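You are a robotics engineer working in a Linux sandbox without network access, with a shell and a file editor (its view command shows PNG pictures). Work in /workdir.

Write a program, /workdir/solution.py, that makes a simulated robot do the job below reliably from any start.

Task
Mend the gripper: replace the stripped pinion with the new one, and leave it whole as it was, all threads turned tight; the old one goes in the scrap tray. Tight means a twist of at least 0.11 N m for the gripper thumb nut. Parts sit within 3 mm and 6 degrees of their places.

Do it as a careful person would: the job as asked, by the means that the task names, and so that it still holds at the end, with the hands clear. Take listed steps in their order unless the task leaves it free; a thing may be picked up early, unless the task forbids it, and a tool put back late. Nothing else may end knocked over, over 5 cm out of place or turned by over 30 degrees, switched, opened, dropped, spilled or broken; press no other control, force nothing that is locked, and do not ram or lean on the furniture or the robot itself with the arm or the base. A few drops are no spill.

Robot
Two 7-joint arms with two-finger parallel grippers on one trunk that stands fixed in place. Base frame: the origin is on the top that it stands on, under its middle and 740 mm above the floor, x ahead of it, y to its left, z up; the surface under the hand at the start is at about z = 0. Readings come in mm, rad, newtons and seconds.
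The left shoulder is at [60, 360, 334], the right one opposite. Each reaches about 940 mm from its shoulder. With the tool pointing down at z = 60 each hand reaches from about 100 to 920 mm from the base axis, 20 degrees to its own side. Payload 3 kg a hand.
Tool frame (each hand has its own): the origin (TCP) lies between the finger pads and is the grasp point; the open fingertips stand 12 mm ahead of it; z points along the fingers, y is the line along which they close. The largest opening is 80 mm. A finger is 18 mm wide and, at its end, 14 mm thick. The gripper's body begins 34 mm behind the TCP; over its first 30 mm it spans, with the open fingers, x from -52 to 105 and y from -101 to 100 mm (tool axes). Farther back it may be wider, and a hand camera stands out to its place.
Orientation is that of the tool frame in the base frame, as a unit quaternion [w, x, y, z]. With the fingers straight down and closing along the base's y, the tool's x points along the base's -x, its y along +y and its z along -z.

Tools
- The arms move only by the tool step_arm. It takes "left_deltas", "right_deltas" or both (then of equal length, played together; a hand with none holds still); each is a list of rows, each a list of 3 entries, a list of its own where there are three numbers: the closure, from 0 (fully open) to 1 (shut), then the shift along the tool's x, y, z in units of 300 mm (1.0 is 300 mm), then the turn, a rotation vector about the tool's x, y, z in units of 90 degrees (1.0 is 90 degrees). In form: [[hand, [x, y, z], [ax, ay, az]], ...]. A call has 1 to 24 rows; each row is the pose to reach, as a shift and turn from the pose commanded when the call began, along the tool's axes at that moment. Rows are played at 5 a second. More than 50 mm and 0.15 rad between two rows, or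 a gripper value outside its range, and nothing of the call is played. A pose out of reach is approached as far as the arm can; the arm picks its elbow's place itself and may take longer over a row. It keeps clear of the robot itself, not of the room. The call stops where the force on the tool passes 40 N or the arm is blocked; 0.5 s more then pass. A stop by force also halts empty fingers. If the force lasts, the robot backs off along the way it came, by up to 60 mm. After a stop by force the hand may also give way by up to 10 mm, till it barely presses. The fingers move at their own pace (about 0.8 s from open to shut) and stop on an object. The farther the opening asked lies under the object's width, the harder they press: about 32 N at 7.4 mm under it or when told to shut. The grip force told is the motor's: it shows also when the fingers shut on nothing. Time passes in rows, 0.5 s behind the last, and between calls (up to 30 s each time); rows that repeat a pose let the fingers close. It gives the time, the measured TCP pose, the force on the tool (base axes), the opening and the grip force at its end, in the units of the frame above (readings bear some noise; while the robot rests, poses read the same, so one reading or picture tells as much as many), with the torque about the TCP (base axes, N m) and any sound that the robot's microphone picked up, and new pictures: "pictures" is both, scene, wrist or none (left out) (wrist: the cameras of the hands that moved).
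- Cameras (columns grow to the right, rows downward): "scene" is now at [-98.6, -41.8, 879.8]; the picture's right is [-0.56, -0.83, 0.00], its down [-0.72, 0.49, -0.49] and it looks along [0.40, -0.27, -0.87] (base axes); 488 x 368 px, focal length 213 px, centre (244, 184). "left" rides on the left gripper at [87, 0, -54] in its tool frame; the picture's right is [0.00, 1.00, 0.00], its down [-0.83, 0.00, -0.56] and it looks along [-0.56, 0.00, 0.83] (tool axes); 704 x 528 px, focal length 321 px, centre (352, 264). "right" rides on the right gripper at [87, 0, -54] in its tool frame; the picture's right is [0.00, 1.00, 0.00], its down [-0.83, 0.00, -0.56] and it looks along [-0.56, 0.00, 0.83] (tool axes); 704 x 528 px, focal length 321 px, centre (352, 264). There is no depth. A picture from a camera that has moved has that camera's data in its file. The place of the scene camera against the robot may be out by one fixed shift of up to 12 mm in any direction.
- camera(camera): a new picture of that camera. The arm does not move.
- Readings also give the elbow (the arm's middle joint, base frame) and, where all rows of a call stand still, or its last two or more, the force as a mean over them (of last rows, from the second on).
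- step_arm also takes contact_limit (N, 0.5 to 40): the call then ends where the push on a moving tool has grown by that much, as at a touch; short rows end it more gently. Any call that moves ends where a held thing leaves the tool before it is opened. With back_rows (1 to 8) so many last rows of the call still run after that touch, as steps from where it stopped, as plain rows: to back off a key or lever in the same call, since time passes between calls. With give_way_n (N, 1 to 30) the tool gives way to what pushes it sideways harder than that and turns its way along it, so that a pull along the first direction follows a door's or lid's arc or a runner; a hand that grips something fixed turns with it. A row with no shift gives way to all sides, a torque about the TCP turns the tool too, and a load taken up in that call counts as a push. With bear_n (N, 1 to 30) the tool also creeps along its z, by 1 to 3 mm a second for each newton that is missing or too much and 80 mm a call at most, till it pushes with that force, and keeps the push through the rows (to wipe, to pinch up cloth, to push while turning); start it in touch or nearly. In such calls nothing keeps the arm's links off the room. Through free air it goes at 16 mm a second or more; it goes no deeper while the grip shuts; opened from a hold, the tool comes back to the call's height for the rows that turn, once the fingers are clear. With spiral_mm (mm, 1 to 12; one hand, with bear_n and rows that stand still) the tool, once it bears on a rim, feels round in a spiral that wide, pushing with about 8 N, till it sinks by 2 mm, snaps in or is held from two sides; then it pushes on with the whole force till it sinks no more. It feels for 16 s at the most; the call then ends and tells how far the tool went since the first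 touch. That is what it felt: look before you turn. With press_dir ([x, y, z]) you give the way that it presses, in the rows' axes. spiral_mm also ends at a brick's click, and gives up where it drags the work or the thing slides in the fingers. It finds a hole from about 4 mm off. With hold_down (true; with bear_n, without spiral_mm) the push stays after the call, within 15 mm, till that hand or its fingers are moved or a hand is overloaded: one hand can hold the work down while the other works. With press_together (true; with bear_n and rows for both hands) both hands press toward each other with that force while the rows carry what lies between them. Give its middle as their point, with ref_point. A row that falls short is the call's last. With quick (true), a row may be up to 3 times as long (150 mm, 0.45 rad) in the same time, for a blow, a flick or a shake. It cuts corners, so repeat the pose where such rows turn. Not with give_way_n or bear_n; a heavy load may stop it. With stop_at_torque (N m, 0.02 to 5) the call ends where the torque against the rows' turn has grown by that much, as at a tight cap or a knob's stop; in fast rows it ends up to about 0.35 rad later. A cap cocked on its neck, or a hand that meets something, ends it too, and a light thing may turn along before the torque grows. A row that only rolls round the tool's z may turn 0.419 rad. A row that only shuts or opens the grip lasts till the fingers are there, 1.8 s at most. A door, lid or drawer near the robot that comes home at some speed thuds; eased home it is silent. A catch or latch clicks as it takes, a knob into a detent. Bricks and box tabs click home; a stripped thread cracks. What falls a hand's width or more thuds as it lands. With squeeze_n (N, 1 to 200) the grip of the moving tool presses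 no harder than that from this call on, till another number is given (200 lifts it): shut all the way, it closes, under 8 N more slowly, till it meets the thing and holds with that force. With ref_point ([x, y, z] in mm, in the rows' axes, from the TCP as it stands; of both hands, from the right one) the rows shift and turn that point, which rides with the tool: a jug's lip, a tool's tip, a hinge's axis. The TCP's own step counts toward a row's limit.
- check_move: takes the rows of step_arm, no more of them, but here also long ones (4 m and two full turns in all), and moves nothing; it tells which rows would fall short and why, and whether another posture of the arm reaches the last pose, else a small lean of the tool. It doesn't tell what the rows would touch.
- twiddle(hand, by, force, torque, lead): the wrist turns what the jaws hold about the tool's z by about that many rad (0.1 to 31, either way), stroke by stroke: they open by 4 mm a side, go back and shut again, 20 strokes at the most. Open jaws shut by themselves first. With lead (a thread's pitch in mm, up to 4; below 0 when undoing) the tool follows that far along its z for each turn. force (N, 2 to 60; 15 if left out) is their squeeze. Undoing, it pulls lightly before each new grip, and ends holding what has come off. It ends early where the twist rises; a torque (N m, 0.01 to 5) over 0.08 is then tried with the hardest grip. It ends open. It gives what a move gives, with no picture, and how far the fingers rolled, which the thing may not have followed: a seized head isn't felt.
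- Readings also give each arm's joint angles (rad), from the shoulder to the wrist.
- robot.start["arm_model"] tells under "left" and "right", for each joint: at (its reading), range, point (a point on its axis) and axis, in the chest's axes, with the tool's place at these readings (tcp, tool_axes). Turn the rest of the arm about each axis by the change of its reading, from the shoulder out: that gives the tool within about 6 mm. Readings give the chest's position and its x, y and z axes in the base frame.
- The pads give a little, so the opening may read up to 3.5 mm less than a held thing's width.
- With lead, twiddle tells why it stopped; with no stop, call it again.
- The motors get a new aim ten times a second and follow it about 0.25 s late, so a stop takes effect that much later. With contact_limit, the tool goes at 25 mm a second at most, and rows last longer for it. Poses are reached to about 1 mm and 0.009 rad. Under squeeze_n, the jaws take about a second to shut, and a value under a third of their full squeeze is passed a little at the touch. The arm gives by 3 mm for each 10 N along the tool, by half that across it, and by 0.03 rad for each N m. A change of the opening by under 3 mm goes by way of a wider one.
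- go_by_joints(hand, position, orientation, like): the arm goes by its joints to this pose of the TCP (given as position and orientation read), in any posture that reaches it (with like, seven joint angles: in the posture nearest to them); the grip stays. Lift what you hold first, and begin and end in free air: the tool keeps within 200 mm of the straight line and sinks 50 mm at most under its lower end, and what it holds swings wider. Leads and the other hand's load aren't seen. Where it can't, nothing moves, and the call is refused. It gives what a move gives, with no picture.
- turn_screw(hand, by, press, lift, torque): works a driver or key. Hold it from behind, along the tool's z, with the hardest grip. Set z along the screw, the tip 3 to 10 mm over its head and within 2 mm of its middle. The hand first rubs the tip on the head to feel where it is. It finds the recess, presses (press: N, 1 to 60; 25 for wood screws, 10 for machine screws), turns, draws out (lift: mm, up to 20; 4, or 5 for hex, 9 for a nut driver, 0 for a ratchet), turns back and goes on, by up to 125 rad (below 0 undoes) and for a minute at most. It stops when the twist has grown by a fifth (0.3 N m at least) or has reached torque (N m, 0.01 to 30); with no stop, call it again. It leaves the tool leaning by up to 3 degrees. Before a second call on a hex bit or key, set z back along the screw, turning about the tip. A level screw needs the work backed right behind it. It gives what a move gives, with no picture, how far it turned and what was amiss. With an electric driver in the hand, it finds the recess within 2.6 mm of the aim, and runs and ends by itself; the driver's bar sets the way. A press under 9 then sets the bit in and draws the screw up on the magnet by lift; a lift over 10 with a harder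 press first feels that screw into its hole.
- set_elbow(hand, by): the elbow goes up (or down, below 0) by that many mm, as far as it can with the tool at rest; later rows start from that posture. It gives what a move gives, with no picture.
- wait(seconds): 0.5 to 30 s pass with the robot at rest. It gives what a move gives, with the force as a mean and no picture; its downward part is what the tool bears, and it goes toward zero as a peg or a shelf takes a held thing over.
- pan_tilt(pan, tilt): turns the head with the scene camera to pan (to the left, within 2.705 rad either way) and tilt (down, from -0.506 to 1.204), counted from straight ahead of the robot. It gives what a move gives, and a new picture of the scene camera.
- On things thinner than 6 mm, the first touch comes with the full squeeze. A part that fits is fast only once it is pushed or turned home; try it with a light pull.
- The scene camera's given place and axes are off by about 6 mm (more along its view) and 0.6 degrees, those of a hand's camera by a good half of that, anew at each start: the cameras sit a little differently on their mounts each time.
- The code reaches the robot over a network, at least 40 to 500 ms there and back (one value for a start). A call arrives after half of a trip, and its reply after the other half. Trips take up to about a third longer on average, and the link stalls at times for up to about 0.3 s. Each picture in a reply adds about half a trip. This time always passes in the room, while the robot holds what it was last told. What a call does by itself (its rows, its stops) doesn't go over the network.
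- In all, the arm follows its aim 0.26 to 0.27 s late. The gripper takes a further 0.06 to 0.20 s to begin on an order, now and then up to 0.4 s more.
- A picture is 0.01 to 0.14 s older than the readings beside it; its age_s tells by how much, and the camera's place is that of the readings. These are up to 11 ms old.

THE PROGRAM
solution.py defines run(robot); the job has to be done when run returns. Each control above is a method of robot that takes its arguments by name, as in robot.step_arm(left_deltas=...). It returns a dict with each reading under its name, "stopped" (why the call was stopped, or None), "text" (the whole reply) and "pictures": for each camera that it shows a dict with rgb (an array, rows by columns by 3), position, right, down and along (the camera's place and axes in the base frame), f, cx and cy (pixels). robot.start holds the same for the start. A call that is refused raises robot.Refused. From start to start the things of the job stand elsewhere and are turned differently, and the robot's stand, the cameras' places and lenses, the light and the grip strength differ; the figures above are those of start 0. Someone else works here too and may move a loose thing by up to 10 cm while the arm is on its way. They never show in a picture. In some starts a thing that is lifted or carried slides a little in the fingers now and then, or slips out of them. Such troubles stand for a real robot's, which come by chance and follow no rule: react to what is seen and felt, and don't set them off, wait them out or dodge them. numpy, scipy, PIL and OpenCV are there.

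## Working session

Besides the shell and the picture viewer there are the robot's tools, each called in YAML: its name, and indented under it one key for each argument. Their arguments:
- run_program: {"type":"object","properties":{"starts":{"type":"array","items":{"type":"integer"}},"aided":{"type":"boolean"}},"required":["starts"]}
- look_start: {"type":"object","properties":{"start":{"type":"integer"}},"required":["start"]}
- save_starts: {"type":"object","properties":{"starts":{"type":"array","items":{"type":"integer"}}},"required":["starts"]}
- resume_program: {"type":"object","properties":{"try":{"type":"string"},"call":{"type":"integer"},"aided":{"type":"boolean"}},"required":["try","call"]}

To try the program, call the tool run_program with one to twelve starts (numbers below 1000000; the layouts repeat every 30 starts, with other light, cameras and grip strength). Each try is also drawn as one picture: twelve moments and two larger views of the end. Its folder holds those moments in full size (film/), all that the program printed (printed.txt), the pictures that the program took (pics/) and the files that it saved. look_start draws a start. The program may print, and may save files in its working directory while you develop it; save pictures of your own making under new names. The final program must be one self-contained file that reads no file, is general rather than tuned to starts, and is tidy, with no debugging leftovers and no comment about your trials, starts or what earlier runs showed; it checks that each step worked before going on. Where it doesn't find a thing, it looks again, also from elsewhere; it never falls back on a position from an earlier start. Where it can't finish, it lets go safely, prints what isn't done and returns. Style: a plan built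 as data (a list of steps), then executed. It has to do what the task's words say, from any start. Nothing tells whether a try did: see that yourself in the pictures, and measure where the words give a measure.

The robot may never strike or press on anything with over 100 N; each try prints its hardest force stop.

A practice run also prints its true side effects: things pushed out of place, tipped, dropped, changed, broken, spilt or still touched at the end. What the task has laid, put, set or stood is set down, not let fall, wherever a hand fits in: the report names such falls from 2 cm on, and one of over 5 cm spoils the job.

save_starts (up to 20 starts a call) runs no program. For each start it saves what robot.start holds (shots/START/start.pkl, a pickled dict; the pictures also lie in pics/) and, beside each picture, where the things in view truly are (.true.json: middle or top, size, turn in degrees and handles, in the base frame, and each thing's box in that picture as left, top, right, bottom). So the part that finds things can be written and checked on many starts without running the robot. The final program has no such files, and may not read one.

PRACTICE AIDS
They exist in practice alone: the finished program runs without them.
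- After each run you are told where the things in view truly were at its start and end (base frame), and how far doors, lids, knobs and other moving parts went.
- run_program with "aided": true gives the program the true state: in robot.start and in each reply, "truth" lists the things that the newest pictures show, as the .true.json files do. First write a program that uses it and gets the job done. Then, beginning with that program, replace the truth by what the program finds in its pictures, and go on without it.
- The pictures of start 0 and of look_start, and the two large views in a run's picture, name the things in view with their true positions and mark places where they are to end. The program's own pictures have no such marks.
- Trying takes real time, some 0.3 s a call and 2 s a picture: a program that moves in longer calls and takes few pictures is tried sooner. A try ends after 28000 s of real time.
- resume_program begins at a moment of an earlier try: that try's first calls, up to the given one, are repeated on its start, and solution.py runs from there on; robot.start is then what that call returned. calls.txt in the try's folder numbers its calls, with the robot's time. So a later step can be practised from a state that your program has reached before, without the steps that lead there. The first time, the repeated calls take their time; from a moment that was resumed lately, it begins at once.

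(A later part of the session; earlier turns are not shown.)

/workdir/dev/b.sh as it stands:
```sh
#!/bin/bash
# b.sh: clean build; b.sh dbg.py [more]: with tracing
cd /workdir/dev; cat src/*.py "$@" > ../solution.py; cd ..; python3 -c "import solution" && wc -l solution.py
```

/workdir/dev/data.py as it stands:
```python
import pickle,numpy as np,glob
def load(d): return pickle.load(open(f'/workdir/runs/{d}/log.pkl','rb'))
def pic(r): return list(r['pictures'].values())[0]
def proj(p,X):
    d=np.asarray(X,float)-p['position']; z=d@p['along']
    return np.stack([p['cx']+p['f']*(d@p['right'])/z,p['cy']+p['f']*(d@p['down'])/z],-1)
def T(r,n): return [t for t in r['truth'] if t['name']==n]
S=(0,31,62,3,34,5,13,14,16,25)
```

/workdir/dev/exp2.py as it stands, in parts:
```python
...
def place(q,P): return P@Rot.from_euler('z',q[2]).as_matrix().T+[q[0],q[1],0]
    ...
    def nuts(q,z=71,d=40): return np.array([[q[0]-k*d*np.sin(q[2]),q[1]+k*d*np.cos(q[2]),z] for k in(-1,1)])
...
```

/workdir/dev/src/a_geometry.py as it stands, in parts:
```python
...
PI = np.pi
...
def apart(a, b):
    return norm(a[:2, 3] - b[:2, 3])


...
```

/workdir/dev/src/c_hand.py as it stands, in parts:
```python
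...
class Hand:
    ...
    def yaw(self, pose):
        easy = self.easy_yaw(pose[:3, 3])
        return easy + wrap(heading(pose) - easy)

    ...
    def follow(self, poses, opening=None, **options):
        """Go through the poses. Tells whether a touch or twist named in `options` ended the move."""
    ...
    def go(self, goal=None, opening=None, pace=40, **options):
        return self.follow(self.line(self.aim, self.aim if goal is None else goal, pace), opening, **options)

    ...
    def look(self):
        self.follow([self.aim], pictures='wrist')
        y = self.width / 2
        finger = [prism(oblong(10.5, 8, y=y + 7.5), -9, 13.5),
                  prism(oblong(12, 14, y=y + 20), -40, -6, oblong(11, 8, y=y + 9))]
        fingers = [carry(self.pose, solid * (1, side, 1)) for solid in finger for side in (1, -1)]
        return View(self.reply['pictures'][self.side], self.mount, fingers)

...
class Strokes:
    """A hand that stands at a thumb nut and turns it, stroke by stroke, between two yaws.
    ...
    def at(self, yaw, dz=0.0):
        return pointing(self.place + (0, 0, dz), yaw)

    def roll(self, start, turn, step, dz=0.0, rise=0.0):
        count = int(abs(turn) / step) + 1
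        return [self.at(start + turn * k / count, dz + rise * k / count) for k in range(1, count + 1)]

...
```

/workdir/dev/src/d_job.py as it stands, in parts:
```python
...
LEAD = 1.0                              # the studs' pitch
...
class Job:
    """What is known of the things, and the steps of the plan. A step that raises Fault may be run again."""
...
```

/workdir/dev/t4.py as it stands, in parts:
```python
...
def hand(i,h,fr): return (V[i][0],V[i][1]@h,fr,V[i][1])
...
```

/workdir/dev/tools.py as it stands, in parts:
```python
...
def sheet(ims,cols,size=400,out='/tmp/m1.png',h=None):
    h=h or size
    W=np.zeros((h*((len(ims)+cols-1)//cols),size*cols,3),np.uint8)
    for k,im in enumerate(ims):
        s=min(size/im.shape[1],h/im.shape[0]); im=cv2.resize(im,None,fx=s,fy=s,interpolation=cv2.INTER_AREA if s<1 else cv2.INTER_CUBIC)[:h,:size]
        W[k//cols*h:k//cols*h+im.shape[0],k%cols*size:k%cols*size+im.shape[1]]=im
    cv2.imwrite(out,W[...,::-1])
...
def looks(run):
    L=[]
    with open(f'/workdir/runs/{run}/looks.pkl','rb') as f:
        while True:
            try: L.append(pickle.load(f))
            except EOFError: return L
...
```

```bash
cd /workdir/dev; sed -n 305,335p src/d_job.py; nproc; cat ../runs/014_start2/out.txt | cut -c1-200
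```

```text
    def take_out(self, part):
        def goals():
            return self.between_jaws(part, [self.housing.pose @ part.seat @ turn @ pointing(part.grip, 0)
                                            for turn in self.turns(part)])

        goal, _ = self.approach_housing(goals, part.opening)
        self.grasp(part, self.housing.pose @ part.seat, goal)

    def pick_up(self, part):
        """Pick up a loose part. Tells whether the hand reaches it."""
        def goals():
            return [part.pose @ turn @ pointing(part.grip, 0, pitch)
                    for turn in self.turns(part) for pitch in (0, 0.25, -0.25, 0.45, -0.45)]

        if not part.known:
            self.find(part, [part.pose])
        goal, _ = self.approach(part, goals, part.opening + 4, without=[part], like=part.tool)
        if goal is not None:
            self.grasp(part, part.pose, goal)
        return goal is not None

    def lower(self, goal, floor):
        """Lower the load till it touches, and let go of it if that is at the level expected."""
        hand = self.hand
        touched = (hand.go(raised(goal, 10), pace=5, contact_limit=4)
                   or hand.go(raised(goal, -8), pace=2.5, contact_limit=2.5))
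        bottom = carry(hand.pose @ hand.hold, hand.load.shape.points)[:, 2].min()
        if not touched or bottom > floor + 8:
            hand.go(self.hover(goal), pace=15)
            raise Fault(f'the {hand.load.name} did not come to rest')
2
   0.0 c0     survey 
  14.0 c10     -> None ousing(308.5 -120.2 0.0 y75.0 t0) p tray(145.8 -139.5 0.0 y165.0 t0) pinion(324.6 56.8 0.0 y15.0 t0) worker left
  14.0 c10    note_state 
  24.7 c13     calibrate 
  29.4 c16      track gripper housing . -> True q0.71 #5 (309.2 -117.5 0.0 y74.2 t0) err[ 0.2 -0.5  0. ] y0 T0 jaws[-13.4, 13.1]
  45.2 c28      -> None left q0.67 #9 [-0.2 -0.  -0.6] [ 0.  -0.  -0.1] err[-0.4 -0.3  0. ] y0 T0
  48.0 c31     track gripper housing . -> True q0.62 #10 (308.6 -117.4 0.0 y74.4 t0) err[-0.4 -0.4  0. ] y0 T0 jaws[-13.3, 13.1]
  48.0 c31    remove first thumb nut
  48.0 c31     unscrew first thumb nut
  51.5 c34       track gripper housing . -> True q0.70 #11 (308.6 -117.2 0.0 y74.3 t0) err[-0.4 -0.2  0. ] y0 T0 jaws[-13.5, 12.9]
  51.5 c34       check_seat first thumb nut . -> -5.48 q0.89 #11 err[ 0.1 -0.4  6. ] y0 T0
  67.1 c52       span -2.7..0.5 z 72.7
  67.1 c52      at_nut first thumb nut -> .,71.52 
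 197.3 c119      Fz -0.07 z 79.8
 202.9 c122      Fz -0.08 z 83.8
 202.9 c122     is_free  -> True 
 205.6 c124     lift first thumb nut (270.3 -105.9 65.8 y-65.1 t0) -> None w22.7 f35 hold[-0.  0. 18.] tool(270.3 -106.3 135.0 y-64.9 t0)
 205.6 c124    put_down 
 206.6 c125     check_hold . -> True q0.90 #12 hold[ 0.  -0.1 19.6] err[-0.  -0.6  0.1] y0 T0
 214.1 c129        ! {'contact_limit': 2.5} row 6 (left hand): the force on the tool changed by [204.8, -14.5, 19.3] yaw -1.17 F [-0.9, 0.3, -0.3] w 22.7
 216.8 c131     let_go  -> None 
 217.7 c132     track first thumb nut . -> True q1.00 #13 (204.8 -14.4 0.0 y-67.2 t0) err[ 0.8 -0.4 -0. ] y0 T0 
 217.7 c132   remove second thumb nut
 217.7 c132    unscrew second thumb nut
 221.5 c135      track gripper housing . -> True q0.62 #14 (307.4 -119.4 0.0 y70.9 t0) err[ 0.4 -0.4  0. ] y1 T0 jaws[-12.8, 13.6]
 221.5 c135      check_seat second thumb nut . -> -6.03 q0.99 #14 err[0.2 0.5 6. ] y0 T0
 234.5 c152      span -2.8..0.4 z 72.9
 234.5 c152     at_nut second thumb nut -> .,71.00 
 365.6 c224      Fz 0.0 z 80.0
 370.8 c227      Fz -0.21 z 83.3
 370.8 c227     is_free  -> True 
 373.5 c229     lift second thumb nut (345.2 -132.4 65.3 y-70.9 t0) -> None w22.9 f28 hold[ 0.  0. 18.] tool(346.3 -131.5 135.0 y-70.5 t0)
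 373.5 c229    put_down 
 374.5 c230     check_hold . -> True q0.82 #15 hold[-0.3  0.2 19. ] err[-0.2  0.2  0.1] y0 T0
 382.8 c234        ! {'contact_limit': 2.5} row 7 (left hand): the force on the tool changed by [250.1, 44.5, 19.3] yaw -1.18 F [0.2, 0.5, -0.1] w 22.9
 385.5 c236     let_go  -> None 
 386.4 c237     track second thumb nut . -> True q1.00 #16 (250.6 43.9 0.0 y-67.8 t0) err[ 0.6 -0.1 -0. ] y0 T0 
 386.4 c237   remove bearing bridge
 386.4 c237    take_out bearing bridge
 390.6 c240     track gripper housing . -> True q0.60 #17 (307.7 -120.9 0.0 y72.7 t0) err[-0.3  0.1  0. ] y1 T0 jaws[-13.2, 12.8]
 404.2 c250     lift bearing bridge (307.7 -120.9 47.0 y162.7 t0) -> None w27.1 f31 hold[27.1  0.  15.3] tool(333.2 -128.5 135.0 y-17.3 t0)
 404.2 c250    put_down 
 405.2 c251     check_hold . -> True q0.67 #18 hold[27.6  0.  15.8] err[ 0.7 -0.2 -0.6] y0 T0
 413.1 c255        ! {'contact_limit': 2.5} row 6 (left hand): the force on the tool changed by [382.9, -315.1, 16.4] yaw -0.02 F [0.2, 0.8, 0.1] w 27.1
 415.8 c257     let_go  -> None 
 416.7 c258     track bearing bridge . -> True q0.83 #19 (354.9 -314.8 0.0 y179.5 t0) err[-0.1  0.2 -0.1] y1 T0 
 416.7 c258   scrap stripped pinion
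 416.7 c258    take_out stripped pinion
 421.5 c261     track gripper housing . -> True q0.71 #20 (307.5 -120.3 0.0 y72.9 t0) err[ 0.5 -0.3  0. ] y-0 T0 jaws[-13.6, 13.3]
 435.2 c271     lift stripped pinion (307.5 -120.3 36.0 y72.9 t0) -> None w14.8 f31 hold[-0.4  0.  27.5] tool(308.5 -119.2 135.0 y-77.1 t0)
 439.2 c274    track scrap tray . -> True q0.69 #21 (145.5 -139.2 0.0 y172.6 t0) err[-0.5 -3.2  0. ] y1 T0 
 443.9 c276       ! {'contact_limit': 2.5} row 6 (left hand): the force on the tool changed by [126.6, -138.3, 31.6] yaw -1.17 F [-0.5, -1.1, 0.8] w 14.8
 446.6 c278    let_go  -> None 
 446.6 c278   install new pinion
 446.6 c278    fetch new pinion
 446.6 c278     pick_up new pinion
 446.6 c278      find new pinion .
 460.9 c287       examine new pinion -> True q0.82 #24 (323.9 53.8 0.0 y13.9 t0) err[-0.1 -0.2  0. ] y-0 T0
 464.7 c290      track new pinion . -> True q0.91 #25 (323.3 53.1 0.0 y14.1 t0) err[-0.7 -0.9  0. ] y0 T0 
 473.8 c297      lift new pinion (323.3 53.1 0.0 y14.1 t0) -> None w15.1 f28 hold[-0.2  0.  25.9] tool(323.8 52.1 77.3 y-135.9 t0)
 473.8 c297    put_in new pinion
 477.9 c300     track gripper housing . -> True q0.67 #26 (307.4 -120.3 0.0 y72.9 t0) err[-0.6  0.7  0. ] y-0 T0 jaws[-13.6, 13.3]
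 477.9 c300     check_hold . -> True q0.77 #26 hold[-0.3 -0.  25.5] err[-0.8 -0.3  0.2] y-0 T0
 484.3 c304        ! {'contact_limit': 3} row 9 (left hand): the force on the tool changed by [308.1, -120.1, 70.1] yaw -2.39 F [0.5, -0.3, 0.8] w 15.0
 486.2 c305        ! {'bear_n': 5}  [307.9, -119.6, 65.8] yaw -2.39 F [-0.1, -0.1, -1.0] w 15.0
 494.6 c313        ! {'contact_limit': 3} row 5 (left hand): the force on the tool changed by [308.2, -120.0, 61.8] yaw -2.39 F [0.2, 0.6, 0.1] w 15.0
 497.5 c315     let_go  -> None 
 497.5 c315   install bearing bridge
 497.5 c315    fetch bearing bridge
 497.5 c315     pick_up bearing bridge
 503.8 c318      track bearing bridge . -> True q0.86 #27 (355.3 -314.8 0.0 y179.6 t0) err[ 0.3  0.2 -0.1] y1 T0 
 517.7 c330      lift bearing bridge (355.3 -314.8 0.0 y179.6 t0) -> None w27.0 f29 hold[27.1  0.  15.2] tool(381.0 -315.9 66.1 y-0.4 t0)
 517.7 c330    put_in bearing bridge
 521.9 c333     track gripper housing . -> True q0.48 #28 (308.6 -119.3 0.0 y73.1 t0) err[-0.4 -0.3  0. ] y0 T0 jaws[-13.4, 13.4]
 521.9 c333     check_hold . -> True q0.68 #28 hold[27.3  0.1 15.5] err[-0.3  0.1 -0. ] y1 T0
 531.2 c341        ! {'contact_limit': 3} row 5 (left hand): the force on the tool changed by [334.7, -128.0, 81.0] yaw -0.29 F [0.6, 0.3, 0.3] w 27.0
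 534.5 c344        ! {'contact_limit': 3} row 3 (left hand): the force on the tool changed by [333.5, -127.6, 81.5] yaw -0.30 F [0.1, 0.3, -0.8] w 27.0
 542.6 c352        ! {'contact_limit': 3} row 3 (left hand): the force on the tool changed by [336.0, -127.9, 81.8] yaw -0.30 F [-0.8, 0.6, -0.3] w 27.0
 550.0 c359        ! {'contact_limit': 3} row 4 (left hand): the force on the tool changed by [335.9, -126.2, 81.7] yaw -0.30 F [-0.1, -0.4, -0.3] w 27.0
 558.0 c367        ! {'contact_limit': 3} row 3 (left hand): the force on the tool changed by [335.0, -128.2, 80.9] yaw -0.30 F [0.5, 0.2, -1.0] w 27.0
 561.2 c370        ! {'contact_limit': 3} row 3 (left hand): the force on the tool changed by [332.3, -127.4, 81.7] yaw -0.30 F [0.6, 0.4, 0.7] w 27.0
 566.5 c375        ! {'contact_limit': 3} row 4 (left hand): the force on the tool changed by [336.9, -128.5, 81.6] yaw -0.30 F [0.4, 0.0, -0.5] w 27.0
 568.4 c376   FAULT put on the bearing bridge the bearing bridge does not go onto its seat
 568.4 c376   recover 
 568.4 c376    put_down 
 569.4 c377     check_hold . -> True q0.69 #29 hold[27.1  0.2 15.1] err[-0.1  0.2 -0.3] y0 T0
 577.5 c381        ! {'contact_limit': 2.5} row 6 (left hand): the force on the tool changed by [383.1, -315.1, 15.6] yaw -0.00 F [-0.3, -0.7, -0.2] w 27.0
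 580.4 c383     let_go  -> None 
 581.3 c384     track bearing bridge . -> True q0.79 #30 (355.4 -314.9 0.0 y179.9 t0) err[ 0.4  0.1 -0.2] y-0 T0 
 581.3 c384   install bearing bridge
 581.3 c384    fetch bearing bridge
 581.3 c384     pick_up bearing bridge
 584.4 c387      track bearing bridge . -> True q0.81 #31 (355.4 -315.0 0.0 y179.9 t0) err[ 0.4  0.  -0.2] y-0 T0 
 597.4 c398      lift bearing bridge (355.4 -315.0 0.0 y179.9 t0) -> None w26.8 f28 hold[26.9  0.  16.1] tool(383.0 -314.9 65.5 y-0.1 t0)
 597.4 c398    put_in bearing bridge
 601.5 c401     track gripper housing . -> True q0.47 #32 (308.5 -119.5 0.0 y73.2 t0) err[0.5 0.5 0. ] y0 T0 jaws[-13.4, 13.4]
 601.5 c401     check_hold . -> True q0.70 #32 hold[26.8  0.2 16. ] err[ 0.3  0.  -0.3] y0 T0
 610.4 c407        ! {'contact_limit': 3} row 12 (left hand): the force on the tool changed b [334.4, -127.5, 62.6] yaw -0.30 F [-1.4, 0.1, -0.2] w 26.8
 613.3 c409     let_go  -> None 
 613.3 c409   run_down first thumb nut
 613.3 c409    install first thumb nut
 613.3 c409     fetch first thumb nut
 613.3 c409      pick_up first thumb nut
 616.7 c412       track first thumb nut . -> True q1.00 #33 (204.7 -14.2 0.0 y-67.2 t0) err[ 0.7 -0.2 -0. ] y0 T0 
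 628.3 c421       lift first thumb nut (204.7 -14.2 0.0 y-67.2 t0) -> None w22.7 f34 hold[ 0.2  0.  16.3] tool(205.3 -14.0 66.0 y-37.2 t0)
 628.3 c421     put_in first thumb nut
 632.1 c424      track gripper housing . -> True q0.61 #34 (308.7 -119.4 0.0 y73.2 t0) err[ 0.7 -0.4  0. ] y0 T0 jaws[-13.5, 13.2]
 632.1 c424      check_hold . -> True q0.91 #34 hold[ 0.   0.2 16.1] err[-0.4 -0.4  0.5] y0 T0
 637.1 c427         ! {'contact_limit': 3} row 7 (left hand): the force on the tool changed by [270.1, -108.4, 76.7] yaw -1.07 F [0.5, -0.3, 1.1] w 22.7
 639.8 c429      let_go  -> None 
 642.4 c432     track gripper housing . -> True q0.57 #35 (308.4 -119.5 0.0 y73.8 t0) err[0.4 0.5 0. ] y1 T0 jaws[-13.3, 13.3]
 642.4 c432     check_seat first thumb nut . -> -0.25 q0.94 #35 err[ 0.  -0.3 -0. ] y0 T0
 653.5 c447     span -2.7..0.5 z 78.2
 653.5 c447    at_nut first thumb nut -> .,76.75 
 790.6 c513       ! {'stop_at_torque': 0.09} row 2 (left hand): the torque grew by the amount as [270.2, -109.8, 73.6] yaw 0.37 F [-1.1, -0.5, 0.1] w 22.5
 794.2 c516   run_down second thumb nut
 794.2 c516    install second thumb nut
 794.2 c516     fetch second thumb nut
 794.2 c516      pick_up second thumb nut
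 799.2 c519       track second thumb nut . -> True q1.00 #36 (250.5 43.4 0.0 y-67.8 t0) err[ 0.5 -0.6 -0. ] y0 T0 
 810.1 c528       lift second thumb nut (250.5 43.4 0.0 y-67.8 t0) -> None w23.3 f31 hold[ 0.1  0.  16. ] tool(251.0 43.2 66.0 y-67.8 t0)
 810.1 c528     put_in second thumb nut
 814.5 c531      track gripper housing . -> True q0.65 #37 (310.0 -119.3 0.0 y73.8 t0) err[-0.  -0.3  0. ] y1 T0 jaws[-12.4, 13.9]
 814.5 c531      check_hold . -> True q0.79 #37 hold[ 0.   0.3 15.9] err[ 0.2 -0.4 -0.2] y0 T0
 824.2 c539         ! {'contact_limit': 3} row 7 (left hand): the force on the tool changed by [348.2, -130.2, 76.4] yaw -1.32 F [-0.5, -0.6, -0.3] w 23.3
 827.1 c541      let_go  -> None 
 829.7 c544     track gripper housing . -> True q0.64 #38 (309.6 -118.6 0.0 y74.2 t0) err[-0.4  0.4  0. ] y0 T0 jaws[-11.9, 13.0]
 829.7 c544     check_seat second thumb nut . -> -0.10 q1.00 #38 err[ 0.1  0.5 -0. ] y0 T0
 835.9 c554     span -2.8..0.4 z 79.3
 835.9 c554    at_nut second thumb nut -> .,76.90 
 963.8 c619       ! {'stop_at_torque': 0.09} row 19 (left hand): the torque grew by the amount a [349.9, -130.3, 71.9] yaw -1.73 F [-0.2, 1.7, -0.4] w 22.6
 969.0 c622   tighten first thumb nut
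 972.0 c625     track gripper housing . -> True q0.62 #39 (310.1 -116.7 0.0 y71.4 t0) err[0.1 0.3 0. ] y0 T0 jaws[-13.3, 12.7]
 972.0 c625     check_seat first thumb nut . -> -6.06 q1.00 #39 err[0.2 0.  6. ] y0 T0
 983.0 c640     span -3.3..-0.1 z 72.8
 983.0 c640    at_nut first thumb nut -> .,71.00 
 989.0 c643       ! {'stop_at_torque': 0.18} row 6 (left hand): the torque grew by the amount as [272.5, -105.1, 71.1] yaw -1.85 F [-0.6, -0.2, 1.0] w 22.7
 994.6 c646   tighten second thumb nut
 997.5 c649     track gripper housing . -> True q0.59 #40 (311.1 -114.2 0.0 y73.9 t0) err[ 0.1 -0.2  0. ] y-0 T0 jaws[-11.5, 13.1]
 997.5 c649     check_seat second thumb nut . -> -5.81 q0.99 #40 err[-0.5 -0.3  6. ] y0 T0
1010.6 c666     span -3.4..-0.2 z 73.6
1010.6 c666    at_nut second thumb nut -> .,71.19 
1015.5 c669       ! {'stop_at_torque': 0.18} row 4 (left hand): the torque grew by the amount as [351.0, -127.8, 72.8] yaw -1.81 F [0.0, 1.3, 0.7] w 22.6
1020.8 c672   inspect 
1025.5 c675    track gripper housing . -> True q0.64 #41 (312.4 -113.7 0.0 y74.1 t0) err[0.4 0.3 0. ] y0 T0 jaws[-12.1, 12.2]
1025.5 c675    check_seat first thumb nut . -> -5.92 q0.97 #41 err[-0.1  0.3  6. ] y0 T0
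1025.5 c675    check_seat second thumb nut . -> -6.13 q0.99 #41 err[-0.1  0.4  6. ] y0 T0
1025.5 c675   withdraw 
1029.6 c676   END drift (4.7 -2.7 0.0 y-0.3 t0)
```

```bash
cd /workdir/runs; for r in 014_start16 014_start13 014_start0; do echo == $r; grep -n -E "FAULT|limit at|passed|jaws|span|END" $r/out.txt | cut -c1-190; done; ls 014_start16
```

```text
== 014_start16
5:  27.4 c16      track gripper housing . -> True q0.65 #5 (348.3 33.5 0.0 y106.2 t0) err[-1.7 -0.5  0. ] y0 T0 jaws[-13.3, 13.3]
7:  47.1 c31     track gripper housing . -> True q0.63 #10 (349.4 33.1 0.0 y106.4 t0) err[-0.6 -0.9 -0. ] y0 T0 jaws[-12.6, 13.9]
10:  50.6 c34       track gripper housing . -> True q0.62 #11 (349.5 33.1 0.0 y106.4 t0) err[-0.5 -0.9 -0. ] y0 T0 jaws[-12.6, 14.0]
12:  62.1 c49       span 1.0..4.2 z 72.1
14:  98.9 c67         ! {} row 8 (right hand): the force on the tool passed it [311.2, 21.7, 72.6] yaw -2.21 F [0.0, -0.2, 0.0] w 23.0
15:  98.9 c67    FAULT take off the first thumb nut stopped in row 8 (right hand): the force on the tool passed its limit at 40 N (the readings are from after the stop); the commanded pose i
19: 105.0 c72       track gripper housing . -> True q0.59 #12 (349.5 34.7 0.0 y108.4 t0) err[-0.5 -1.3 -0. ] y0 T0 jaws[-13.2, 14.3]
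21: 115.5 c85       span 1.0..4.2 z 74.2
23: 169.3 c113        ! {} row 6 (right hand): the force on the tool passed it [310.5, 23.5, 75.6] yaw 2.57 F [-1.0, -0.8, 2.0] w 22.6
24: 169.3 c113   FAULT take off the first thumb nut stopped in row 6 (right hand): the force on the tool passed its limit at 40 N (the readings are from after the stop); the commanded pose i
28: 175.0 c118      track gripper housing . -> True q0.72 #13 (349.2 35.9 0.0 y112.0 t0) err[-0.8 -1.1 -0. ] y0 T0 jaws[-12.1, 15.2]
30: 185.9 c133      span 1.0..4.2 z 77.9
32: 210.4 c145        ! {} row 5 (right hand): the force on the tool passed it [312.5, 21.8, 76.4] yaw 1.10 F [-0.5, -0.6, 2.5] w 23.0
33: 210.4 c145   FAULT take off the first thumb nut stopped in row 5 (right hand): the force on the tool passed its limit at 40 N (the readings are from after the stop); the commanded pose i
37: 216.2 c150      track gripper housing . -> True q0.53 #14 (349.1 36.3 0.0 y112.7 t0) err[ 0.1 -0.7 -0. ] y-0 T0 jaws[-12.8, 14.6]
39: 228.2 c166      span -0.4..2.8 z 78.5
52: 282.7 c199      track gripper housing . -> True q0.66 #17 (348.0 36.6 0.0 y113.7 t0) err[-1.  -1.4 -0. ] y-0 T0 jaws[-12.1, 14.2]
54: 298.6 c219      span -0.7..2.5 z 71.9
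67: 468.8 c307     track gripper housing . -> True q0.60 #20 (350.7 29.1 0.0 y124.3 t0) err[-1.3 -0.9 -0. ] y0 T0 jaws[-10.2, 13.0]
76: 500.1 c329     track gripper housing . -> True q0.69 #23 (351.3 29.6 0.0 y124.3 t0) err[-0.7 -0.4 -0. ] y0 T0 jaws[-10.2, 12.1]
97: 592.4 c393     track gripper housing . -> True q0.69 #32 (350.3 28.8 0.0 y124.3 t0) err[-0.7 -1.2 -0. ] y0 T0 jaws[-11.0, 12.7]
113: 665.8 c457   FAULT put in the new pinion the new pinion does not go onto its seat
126: 697.5 c480     track gripper housing . -> True q0.77 #36 (351.0 28.4 0.0 y124.3 t0) err[-1.  -1.6 -0. ] y0 T0 jaws[-12.5, 12.3]
136: 736.3 c510     track gripper housing . -> True q0.51 #38 (351.0 27.9 0.0 y124.2 t0) err[-1.  -1.1 -0. ] y0 T0 jaws[-12.9, 12.8]
147: 768.7 c536      track gripper housing . -> True q0.67 #40 (350.7 27.0 0.0 y124.3 t0) err[-0.3 -1.  -0. ] y0 T0 jaws[-12.2, 13.1]
152: 782.0 c546     track gripper housing . -> True q0.62 #41 (349.7 26.7 0.0 y123.8 t0) err[-0.3 -1.3 -0. ] y-0 T0 jaws[-12.1, 13.4]
154: 797.6 c566     span -0.5..2.7 z 79.4
164: 959.7 c651      track gripper housing . -> True q0.62 #43 (346.2 28.4 0.0 y127.7 t0) err[-0.8 -0.6 -0. ] y-0 T0 jaws[-13.1, 13.0]
168: 974.8 c664     track gripper housing . -> True q0.63 #44 (345.9 28.1 0.0 y127.4 t0) err[-1.1 -0.9 -0. ] y-1 T0 jaws[-13.1, 13.2]
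170: 983.9 c677     span -0.7..2.5 z 78.5
174:1136.2 c749     track gripper housing . -> True q0.71 #45 (342.8 31.3 0.0 y121.8 t0) err[-0.2 -0.7 -0. ] y-0 T0 jaws[-12.2, 11.9]
176:1149.3 c766     span 0.8..4.0 z 73.0
180:1162.5 c775     track gripper housing . -> True q0.59 #46 (341.2 31.9 0.0 y124.2 t0) err[-0.8 -1.1 -0. ] y0 T0 jaws[-12.7, 11.2]
182:1178.3 c795     span 0.7..3.9 z 73.5
186:1194.0 c804    track gripper housing . -> True q0.60 #47 (340.8 31.9 0.0 y124.1 t0) err[-0.2 -1.1 -0. ] y0 T0 jaws[-12.2, 11.6]
190:1201.3 c806   END drift (1.2 8.6 0.0 y17.7 t0)
== 014_start13
5:  27.5 c16      track gripper housing . -> True q0.74 #5 (119.1 125.1 0.0 y33.8 t0) err[-3.9 -0.9  0. ] y-0 T0 jaws[-10.1, 17.6]
7:  43.3 c31     track gripper housing . -> True q0.62 #10 (123.7 127.0 0.0 y33.7 t0) err[ 0.7  1.  -0. ] y-0 T0 jaws[-15.0, 12.7]
10:  46.1 c34       track gripper housing . -> True q0.58 #11 (123.6 126.8 0.0 y33.6 t0) err[ 0.6  0.8 -0. ] y-0 T0 jaws[-14.9, 12.9]
18:  58.7 c69       span 0.5..2.9 z 73.4
31: 225.5 c177      track gripper housing . -> True q0.74 #14 (125.8 127.8 0.0 y36.1 t0) err[ 0.8  0.8 -0. ] y0 T0 jaws[-12.5, 13.0]
33: 235.8 c194      span 0.4..3.6 z 73.3
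35: 291.8 c227        ! {} row 8 (right hand): the force on the tool passed it [150.4, 95.1, 74.1] yaw -2.87 F [1.0, -0.8, 0.3] w 22.8
36: 291.8 c227   FAULT take off the second thumb nut stopped in row 8 (right hand): the force on the tool passed its limit at 40 N (the readings are from after the stop); the commanded pose 
40: 297.0 c232      track gripper housing . -> True q0.53 #15 (127.3 127.6 0.0 y40.3 t0) err[ 0.3  0.6 -0. ] y0 T0 jaws[-12.6, 12.8]
42: 309.9 c252      span 1.4..4.6 z 76.0
55: 398.8 c305     track gripper housing . -> True q0.61 #18 (129.1 128.8 0.0 y38.6 t0) err[ 1.1  0.8 -0. ] y-0 T0 jaws[-12.9, 13.0]
64: 423.1 c322     track gripper housing . -> True q0.79 #21 (128.9 129.8 0.0 y38.5 t0) err[ 0.9  0.8 -0. ] y-1 T0 jaws[-12.8, 12.6]
77: 485.0 c373     track gripper housing . -> True q0.70 #27 (128.9 130.1 0.0 y38.6 t0) err[ 0.9  1.1 -0. ] y-0 T0 jaws[-13.0, 12.4]
88: 518.8 c401     track gripper housing . -> True q0.47 #29 (129.5 129.8 0.0 y38.4 t0) err[ 0.5  0.8 -0. ] y-1 T0 jaws[-13.2, 12.9]
99: 547.7 c426      track gripper housing . -> True q0.67 #31 (129.6 129.9 0.0 y38.2 t0) err[ 0.6  0.9 -0. ] y0 T0 jaws[-13.4, 12.8]
104: 562.4 c440     track gripper housing . -> True q0.66 #32 (129.1 130.0 0.0 y38.7 t0) err[ 0.1  1.  -0. ] y-0 T0 jaws[-13.1, 12.2]
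112: 573.0 c474     span 0.5..2.9 z 78.7
122: 744.4 c575      track gripper housing . -> True q0.57 #34 (126.8 128.9 0.0 y32.5 t0) err[ 0.8  0.9 -0. ] y-0 T0 jaws[-12.9, 10.1]
124: 744.4 c575   FAULT screw on the second thumb nut the second thumb nut does not sit right in the fingers
138: 770.7 c599      track gripper housing . -> True q0.62 #38 (127.2 128.9 0.0 y32.5 t0) err[ 1.2  0.9 -0. ] y-0 T0 jaws[-13.3, 9.8]
140: 770.7 c599   FAULT screw on the second thumb nut the second thumb nut does not sit right in the fingers
154: 797.8 c623      track gripper housing . -> True q0.60 #42 (126.9 128.8 0.0 y32.5 t0) err[ 0.9  0.8 -0. ] y-0 T0 jaws[-13.0, 10.1]
156: 797.8 c623   FAULT screw on the second thumb nut the second thumb nut does not sit right in the fingers
173: 850.6 c666      track gripper housing . -> True q0.60 #51 (126.6 129.1 0.0 y32.6 t0) err[ 0.6  1.1 -0. ] y-0 T0 jaws[-12.9, 10.2]
175: 850.6 c666   FAULT screw on the second thumb nut the second thumb nut does not sit right in the fingers
189: 880.5 c694      track gripper housing . -> True q0.62 #55 (127.1 128.8 0.0 y32.6 t0) err[ 1.1  0.8 -0. ] y-0 T0 jaws[-13.1, 9.9]
191: 880.5 c694   FAULT screw on the second thumb nut the second thumb nut does not sit right in the fingers
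198: 891.6 c702   END drift (3.8 -0.4 0.0 y-1.2 t0)
== 014_start0
5:  30.8 c16      track gripper housing . -> True q0.61 #5 (321.4 -293.1 0.0 y121.6 t0) err[ 2.4 -0.1  0. ] y-0 T0 jaws[-12.3, 14.9]
7:  43.4 c27    FAULT note how the gripper stands stopped in row 7 (left hand): the arm was blocked (arm near the other arm); the commanded pose is now the measured one
11:  47.1 c31      track gripper housing . -> True q0.62 #9 (320.9 -293.1 0.0 y121.6 t0) err[ 1.9 -0.1  0. ] y-0 T0 jaws[-12.6, 14.7]
13:  64.5 c46     track gripper housing . -> True q0.66 #14 (319.2 -293.6 0.0 y121.7 t0) err[ 0.2 -0.6  0. ] y-0 T0 jaws[-13.0, 14.2]
16:  68.8 c49       track gripper housing . -> True q0.65 #15 (319.3 -293.5 0.0 y121.7 t0) err[ 0.3 -0.5  0. ] y-0 T0 jaws[-13.1, 14.2]
18:  80.3 c64       span -2.8..0.4 z 72.6
31: 231.6 c147      track gripper housing . -> True q0.64 #18 (319.4 -294.1 0.0 y120.9 t0) err[ 0.4 -0.1  0. ] y-0 T0 jaws[-14.0, 12.6]
33: 242.2 c163      span -3.5..-0.3 z 73.2
46: 405.1 c251     track gripper housing . -> True q0.58 #21 (322.7 -299.2 0.0 y129.8 t0) err[-0.3 -0.2  0. ] y-0 T0 jaws[-12.8, 13.4]
55: 438.9 c277     track gripper housing . -> True q0.72 #24 (322.5 -299.6 0.0 y129.7 t0) err[-0.5 -0.6  0. ] y-0 T0 jaws[-12.7, 13.6]
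63: 490.5 c305     track gripper housing . -> True q0.86 #27 (324.3 -297.7 0.0 y129.9 t0) err[1.3 1.3 0. ] y-0 T0 jaws[-13.0, 13.2]
80: 594.1 c372     track gripper housing . -> True q0.63 #39 (322.7 -299.5 0.0 y129.8 t0) err[-0.3 -0.5  0. ] y-0 T0 jaws[-12.6, 13.6]
91: 628.2 c399     track gripper housing . -> True q0.49 #41 (322.6 -298.9 0.0 y129.8 t0) err[0.6 0.1 0. ] y-0 T0 jaws[-13.1, 13.9]
102: 657.5 c422      track gripper housing . -> True q0.72 #43 (322.2 -299.1 0.0 y129.7 t0) err[ 0.2 -0.1  0. ] y-0 T0 jaws[-13.2, 13.8]
106: 671.5 c435     track gripper housing . -> True q0.70 #44 (321.9 -299.0 0.0 y129.4 t0) err[-0.1  0.   0. ] y0 T0 jaws[-13.0, 14.2]
108: 679.5 c448     span -2.8..0.4 z 79.1
118: 832.0 c532      track gripper housing . -> True q0.67 #46 (321.2 -298.9 0.0 y129.9 t0) err[ 0.2  0.1 -0. ] y-0 T0 jaws[-14.2, 12.8]
123: 847.8 c546     track gripper housing . -> True q0.64 #47 (322.1 -298.9 0.0 y129.5 t0) err[ 0.1  0.1 -0. ] y1 T0 jaws[-14.2, 12.9]
125: 854.9 c558     span -3.5..-0.3 z 78.6
129: 990.3 c629     track gripper housing . -> True q0.65 #48 (320.9 -294.2 0.0 y125.5 t0) err[-0.1 -0.2 -0. ] y1 T0 jaws[-12.7, 14.3]
131: 996.7 c640     span -3.4..-0.2 z 72.7
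135:1008.3 c649     track gripper housing . -> True q0.67 #49 (320.5 -293.2 0.0 y126.5 t0) err[-0.5 -0.2 -0. ] y0 T0 jaws[-13.6, 14.5]
137:1019.2 c665     span -3.5..-0.3 z 72.9
141:1030.7 c674    track gripper housing . -> True q0.63 #50 (320.4 -293.5 0.0 y126.7 t0) err[-0.6 -0.5 -0. ] y-0 T0 jaws[-13.4, 13.9]
145:1035.9 c675   END drift (-0.6 -1.1 0.0 y5.0 t0)
calls.txt
film
film.png
looks.pkl
out.txt
pics
printed.txt
solution.py
```

```bash
cd /workdir/dev; cat > t9.py <<'E'
from tools import *
L=looks('014_start16')
for l in (L[9],L[19],L[-1]):
    print(l['n'])
    for t in l['truth']:
        if any(k in t['name'] for k in ('jaw','housing','pinion','bridge','nut')): print('  ',{k:v for k,v in t.items() if k!='box'})
ims=[]
for r in ('014_start16','014_start13','014_start2','014_start0'):
    L=looks(r)
    for l in ([x for x in L if x['load'] is None and abs(x['pose'][2,3]-135)<3 and apart(x['pose'],x['housing'])<6][i] for i in (-1,)):
        ims.append(cv2.imdecode(l['pic']['rgb'],1))
sheet(ims,2,704,h=528)
E
python3 t9.py; sed -n 1,12p ../runs/014_start16/calls.txt | cut -c1-200; cat ../runs/014_start16/printed.txt | cut -c1-200
```

```text
10
   {'name': 'gripper housing', 'centre': [350.0, 34.0, 33.0], 'size': [140.0, 100.0, 67.0], 'yaw': -74.0, 'tilt': 0, 'foot_top_z': [0.0, 67.0]}
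   {'name': 'gripper jaw', 'centre': [346.0, 19.0, 65.0], 'size': [77.0, 34.0, 58.0], 'yaw': -74.0, 'tilt': 0, 'foot_top_z': [36.0, 94.0]}
   {'name': 'gripper jaw', 'centre': [354.0, 49.0, 65.0], 'size': [77.0, 34.0, 58.0], 'yaw': 106.0, 'tilt': 0, 'foot_top_z': [36.0, 94.0]}
   {'name': 'pinion', 'centre': [404.0, 271.0, 17.0], 'size': [35.0, 35.0, 24.0], 'yaw': 130.0, 'tilt': 20, 'foot_top_z': [-3.0, 37.0]}
   {'name': 'bearing bridge', 'centre': [350.0, 34.0, 51.0], 'size': [28.0, 102.0, 8.0], 'yaw': -74.0, 'tilt': 0, 'foot_top_z': [47.0, 55.0]}
   {'name': 'gripper thumb nut', 'centre': [311.0, 23.0, 63.0], 'size': [24.0, 24.0, 16.0], 'yaw': -74.0, 'tilt': 0, 'foot_top_z': [55.0, 71.0]}
   {'name': 'gripper thumb nut', 'centre': [388.0, 45.0, 63.0], 'size': [24.0, 24.0, 16.0], 'yaw': -74.0, 'tilt': 0, 'foot_top_z': [55.0, 71.0]}
   {'name': 'stripped pinion', 'centre': [350.0, 34.0, 48.0], 'size': [35.0, 35.0, 24.0], 'yaw': -74.0, 'tilt': 0, 'foot_top_z': [36.0, 61.0]}
   {'name': 'pinion board', 'centre': [348.0, 290.0, 7.0], 'size': [90.0, 90.0, 14.0], 'yaw': -90.0, 'tilt': 0, 'foot_top_z': [0.0, 14.0]}
20
   {'name': 'gripper housing', 'centre': [352.0, 30.0, 33.0], 'size': [140.0, 100.0, 67.0], 'yaw': -56.0, 'tilt': 0, 'foot_top_z': [0.0, 67.0]}
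   {'name': 'gripper jaw', 'centre': [351.0, 17.0, 65.0], 'size': [77.0, 34.0, 58.0], 'yaw': -56.0, 'tilt': 0, 'foot_top_z': [36.0, 94.0]}
   {'name': 'gripper jaw', 'centre': [351.0, 45.0, 65.0], 'size': [77.0, 34.0, 58.0], 'yaw': 124.0, 'tilt': 0, 'foot_top_z': [36.0, 94.0]}
   {'name': 'pinion', 'centre': [404.0, 271.0, 17.0], 'size': [35.0, 35.0, 24.0], 'yaw': 130.0, 'tilt': 20, 'foot_top_z': [-3.0, 37.0]}
   {'name': 'bearing bridge', 'centre': [351.0, 31.0, 51.0], 'size': [28.0, 102.0, 8.0], 'yaw': -55.0, 'tilt': 0, 'foot_top_z': [47.0, 55.0]}
   {'name': 'gripper thumb nut', 'centre': [221.0, -30.0, 8.0], 'size': [24.0, 24.0, 16.0], 'yaw': -96.0, 'tilt': 0, 'foot_top_z': [0.0, 16.0]}
   {'name': 'gripper thumb nut', 'centre': [204.0, 47.0, 8.0], 'size': [24.0, 24.0, 16.0], 'yaw': 161.0, 'tilt': 0, 'foot_top_z': [0.0, 16.0]}
   {'name': 'stripped pinion', 'centre': [351.0, 30.0, 48.0], 'size': [35.0, 35.0, 24.0], 'yaw': -63.0, 'tilt': 0, 'foot_top_z': [36.0, 61.0]}
   {'name': 'pinion board', 'centre': [348.0, 290.0, 7.0], 'size': [90.0, 90.0, 14.0], 'yaw': -90.0, 'tilt': 0, 'foot_top_z': [0.0, 14.0]}
47
   {'name': 'gripper housing', 'centre': [341.0, 33.0, 33.0], 'size': [140.0, 100.0, 67.0], 'yaw': -56.0, 'tilt': 0, 'foot_top_z': [0.0, 67.0]}
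   {'name': 'gripper jaw', 'centre': [342.0, 18.0, 65.0], 'size': [77.0, 34.0, 58.0], 'yaw': -56.0, 'tilt': 0, 'foot_top_z': [36.0, 94.0]}
   {'name': 'gripper jaw', 'centre': [341.0, 46.0, 65.0], 'size': [77.0, 34.0, 58.0], 'yaw': 124.0, 'tilt': 0, 'foot_top_z': [36.0, 94.0]}
   {'name': 'pinion', 'centre': [341.0, 33.0, 48.0], 'size': [35.0, 35.0, 24.0], 'yaw': -152.0, 'tilt': 0, 'foot_top_z': [36.0, 61.0]}
   {'name': 'bearing bridge', 'centre': [341.0, 33.0, 51.0], 'size': [28.0, 102.0, 8.0], 'yaw': -56.0, 'tilt': 0, 'foot_top_z': [47.0, 55.0]}
   {'name': 'gripper thumb nut', 'centre': [308.0, 10.0, 63.0], 'size': [24.0, 24.0, 16.0], 'yaw': -94.0, 'tilt': 0, 'foot_top_z': [55.0, 71.0]}
   {'name': 'gripper thumb nut', 'centre': [374.0, 55.0, 63.0], 'size': [24.0, 24.0, 16.0], 'yaw': 169.0, 'tilt': 0, 'foot_top_z': [55.0, 71.0]}
   {'name': 'stripped pinion', 'centre': [291.0, -193.0, 16.0], 'size': [35.0, 35.0, 24.0], 'yaw': -62.0, 'tilt': 0, 'foot_top_z': [4.0, 29.0]}
   {'name': 'pinion board', 'centre': [348.0, 290.0, 7.0], 'size': [90.0, 90.0, 14.0], 'yaw': -90.0, 'tilt': 0, 'foot_top_z': [0.0, 14.0]}
1 1.5 s step_arm
2 2.6 s step_arm
3 4.6 s step_arm
4 5.5 s step_arm
5 7.0 s step_arm
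6 8.0 s step_arm
7 10.0 s step_arm
8 10.9 s step_arm
9 12.4 s step_arm
10 13.3 s step_arm
11 19.1 s step_arm
12 21.9 s step_arm
Could not take off the first thumb nut: stopped in row 8 (right hand): the force on the tool passed its limit at 40 N (the readings are from
Could not take off the first thumb nut: stopped in row 6 (right hand): the force on the tool passed its limit at 40 N (the readings are from
Could not take off the first thumb nut: stopped in row 5 (right hand): the force on the tool passed its limit at 40 N (the readings are from
Could not put in the new pinion: the new pinion does not go onto its seat
The gripper is mended, and the stripped pinion is in the scrap tray.
```

View /tmp/m1.png

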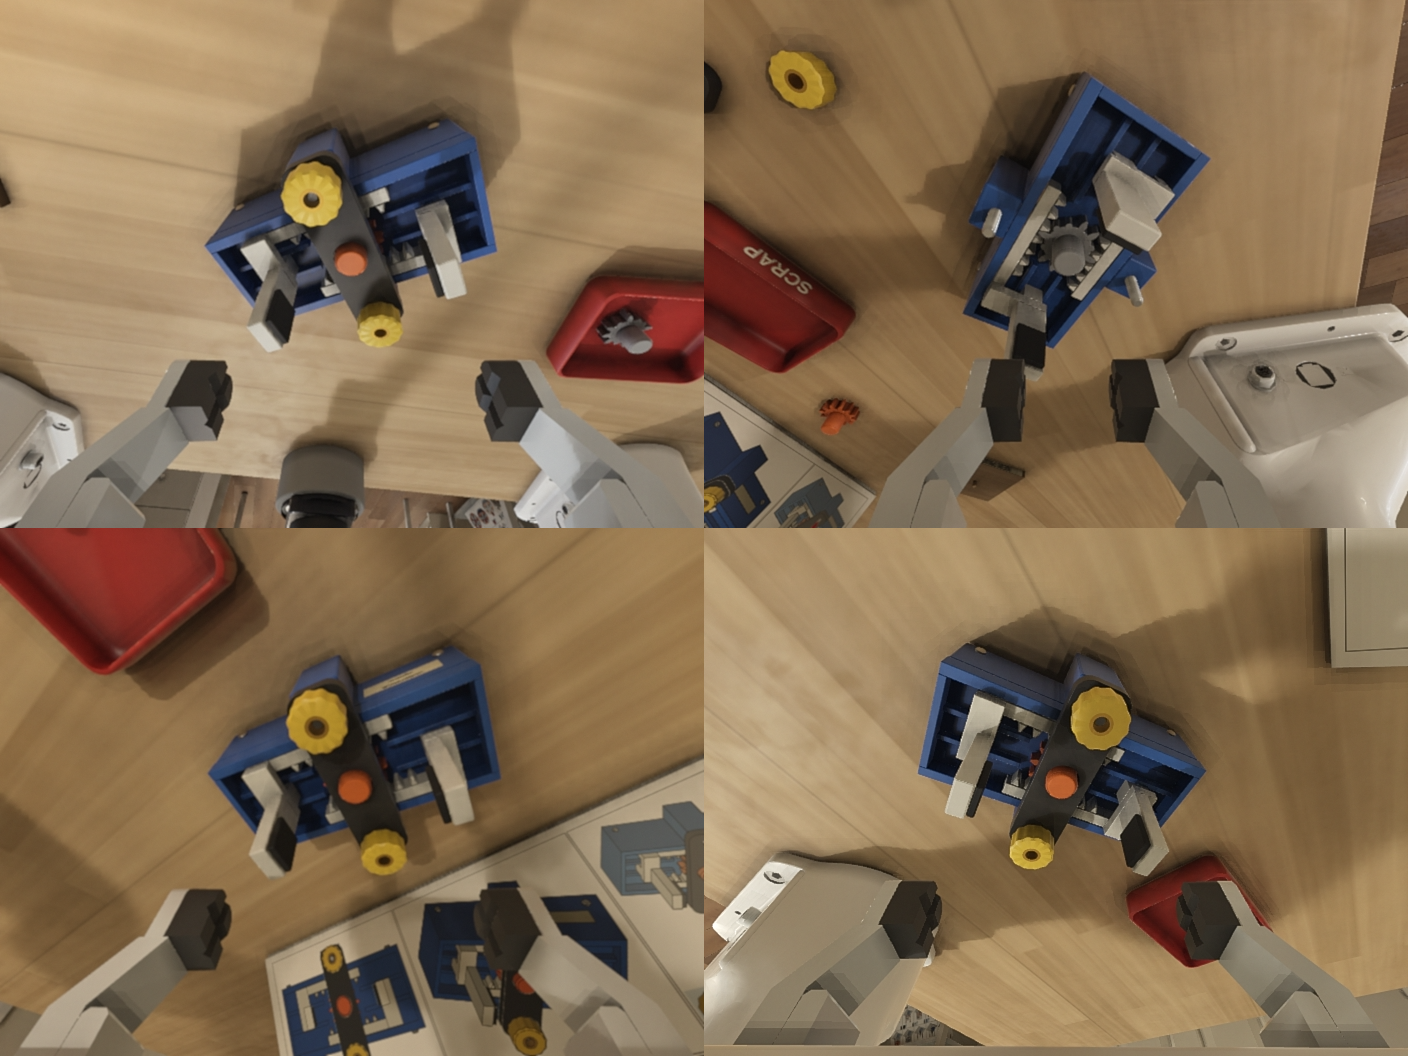

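```bash
cd /workdir/dev; sed -n 8,24p ../runs/014_start16/out.txt | cut -c1-220; sed -n 44,68p ../runs/014_start16/calls.txt | cut -c1-160; sed -n 52,68p ../runs/014_start16/out.txt | cut -c1-200
```

```text
  47.1 c31    remove first thumb nut
  47.1 c31     unscrew first thumb nut
  50.6 c34       track gripper housing . -> True q0.62 #11 (349.5 33.1 0.0 y106.4 t0) err[-0.5 -0.9 -0. ] y0 T0 jaws[-12.6, 14.0]
  50.6 c34       check_seat first thumb nut . -> -6.46 q0.69 #11 err[ 0.1 -1.2  5.9] y0 T0
  62.1 c49       span 1.0..4.2 z 72.1
  62.1 c49      at_nut first thumb nut -> .,71.00 
  98.9 c67         ! {} row 8 (right hand): the force on the tool passed it [311.2, 21.7, 72.6] yaw -2.21 F [0.0, -0.2, 0.0] w 23.0
  98.9 c67    FAULT take off the first thumb nut stopped in row 8 (right hand): the force on the tool passed its limit at 40 N (the readings are from after the stop); the commanded pose is now the measured one
  98.9 c67    recover 
 101.9 c69    remove first thumb nut
 101.9 c69     unscrew first thumb nut
 105.0 c72       track gripper housing . -> True q0.59 #12 (349.5 34.7 0.0 y108.4 t0) err[-0.5 -1.3 -0. ] y0 T0 jaws[-13.2, 14.3]
 105.0 c72       check_seat first thumb nut . -> -4.29 q0.95 #12 err[-0.4 -0.9  4.9] y0 T0
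 115.5 c85       span 1.0..4.2 z 74.2
 115.5 c85      at_nut first thumb nut -> .,72.71 
 169.3 c113        ! {} row 6 (right hand): the force on the tool passed it [310.5, 23.5, 75.6] yaw 2.57 F [-1.0, -0.8, 2.0] w 22.6
 169.3 c113   FAULT take off the first thumb nut stopped in row 6 (right hand): the force on the tool passed its limit at 40 N (the readings are from after the stop); the commanded pose is now the measured one
44 56.2 s step_arm
45 57.2 s step_arm
46 58.1 s step_arm
47 59.0 s step_arm
48 60.0 s step_arm
49 62.1 s step_arm
50 63.7 s step_arm
51 65.6 s step_arm
52 68.0 s step_arm
53 69.8 s step_arm
54 72.3 s step_arm
55 74.6 s step_arm
56 76.8 s step_arm
57 79.1 s step_arm
58 80.0 s step_arm
59 81.7 s step_arm
60 84.0 s step_arm
61 86.0 s step_arm
62 88.3 s step_arm
63 90.0 s step_arm
64 92.0 s step_arm
65 94.3 s step_arm
66 96.2 s step_arm
67 98.9 s step_arm
68 100.1 s step_arm
 282.7 c199      track gripper housing . -> True q0.66 #17 (348.0 36.6 0.0 y113.7 t0) err[-1.  -1.4 -0. ] y-0 T0 jaws[-12.1, 14.2]
 282.7 c199      check_seat second thumb nut . -> -6.61 q0.96 #17 err[-0.4 -1.3  5.9] y0 T0
 298.6 c219      span -0.7..2.5 z 71.9
 298.6 c219     at_nut second thumb nut -> .,71.00 
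 445.0 c291      Fz 0.06 z 79.9
 450.1 c294      Fz -0.16 z 84.2
 450.1 c294     is_free  -> True 
 452.8 c296     lift second thumb nut (384.4 52.8 66.2 y50.8 t0) -> None w23.1 f20 hold[ 0.  0. 18.] tool(385.0 52.8 135.0 y51.0 t0)
 452.8 c296    put_down 
 453.7 c297     check_hold . -> True q0.92 #18 hold[ 0.4 -0.2 20.5] err[ 0.4  0.6 -1.1] y0 T0
 461.5 c301        ! {'contact_limit': 2.5} row 7 (right hand): the force on the tool changed b [204.9, 45.8, 19.3] yaw 0.39 F [-0.2, -1.4, 1.0] w 23.0
 464.2 c303     let_go  -> None 
 465.1 c304     track second thumb nut . -> True q1.00 #19 (204.0 45.8 0.0 y22.6 t0) err[-0.  -1.2 -0.1] y0 T0 
 465.1 c304   remove bearing bridge
 465.1 c304    take_out bearing bridge
 468.8 c307     track gripper housing . -> True q0.60 #20 (350.7 29.1 0.0 y124.3 t0) err[-1.3 -0.9 -0. ] y0 T0 jaws[-10.2, 13.0]
 483.6 c318     lift bearing bridge (350.7 29.1 47.0 y-145.7 t0) -> None w27.2 f20 hold[26.9  0.  15.6] tool(373.5 44.7 135.0 y34.3 t0)
```

```bash
cd /workdir/dev; cat > x1.py <<'E'

def run(robot):
    np.set_printoptions(precision=1, suppress=True, linewidth=220)
    job = Job(robot); hand = job.hands[1]; nut = job.nuts[0]; hand.opening = nut.opening
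    s = Strokes(hand, nut, 1.0, 4.2)
    def st():
        r = hand.reply; return 'F%s Tz%.2f d%s' % (np.array(r['right_wrist_force']), r['right_ft_torque'][2], hand.pose[:3, 3] - s.place)
    def truth():
        hand.look(); t = hand.reply['truth']
        return [(x['centre'][:2], x['yaw']) for x in t if x['name'] in ('gripper housing', 'stripped pinion')], [x['centre'][:2] for x in t if 'jaw' in x['name']]
    def stroke(turn, step, press):
        start = (s.low + s.high - turn) / 2
        try:
            hand.follow(s.roll(hand.yaw(hand.aim), start - hand.yaw(hand.aim), 0.4)); a = st()
            hand.follow([s.at(start, -press * share) for share in (0, 0.4, 0.7, 0.9, 1)], nut.width - 8.5); b = st()
            rise = LEAD * turn / (2 * PI)
            hand.follow(s.roll(start, turn, step, -press, rise)); c = st(); s.place[2] += rise
        except Fault as f:
            print('   FAULT', str(f)[:70]); a = b = c = ''
        hand.go(s.at(hand.yaw(hand.aim))); d = st()
        hand.go(opening=nut.opening)
        print('  %.1f' % turn, '|', b, '|', c, '|', d)
    print(truth())
    for press, step in ((8, .4), (5, .4), (3, .4), (3, .25), (1.5, .4)):
        print('press', press, step)
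        for turn in ((3.1, 3.1, 3.1, 3.1) if press == 8 else (3.1, 3.1, -3.1, -3.1)): stroke(turn, step, press)
        print(truth())
E
./b.sh x1.py
```

```text
1212 solution.py
```

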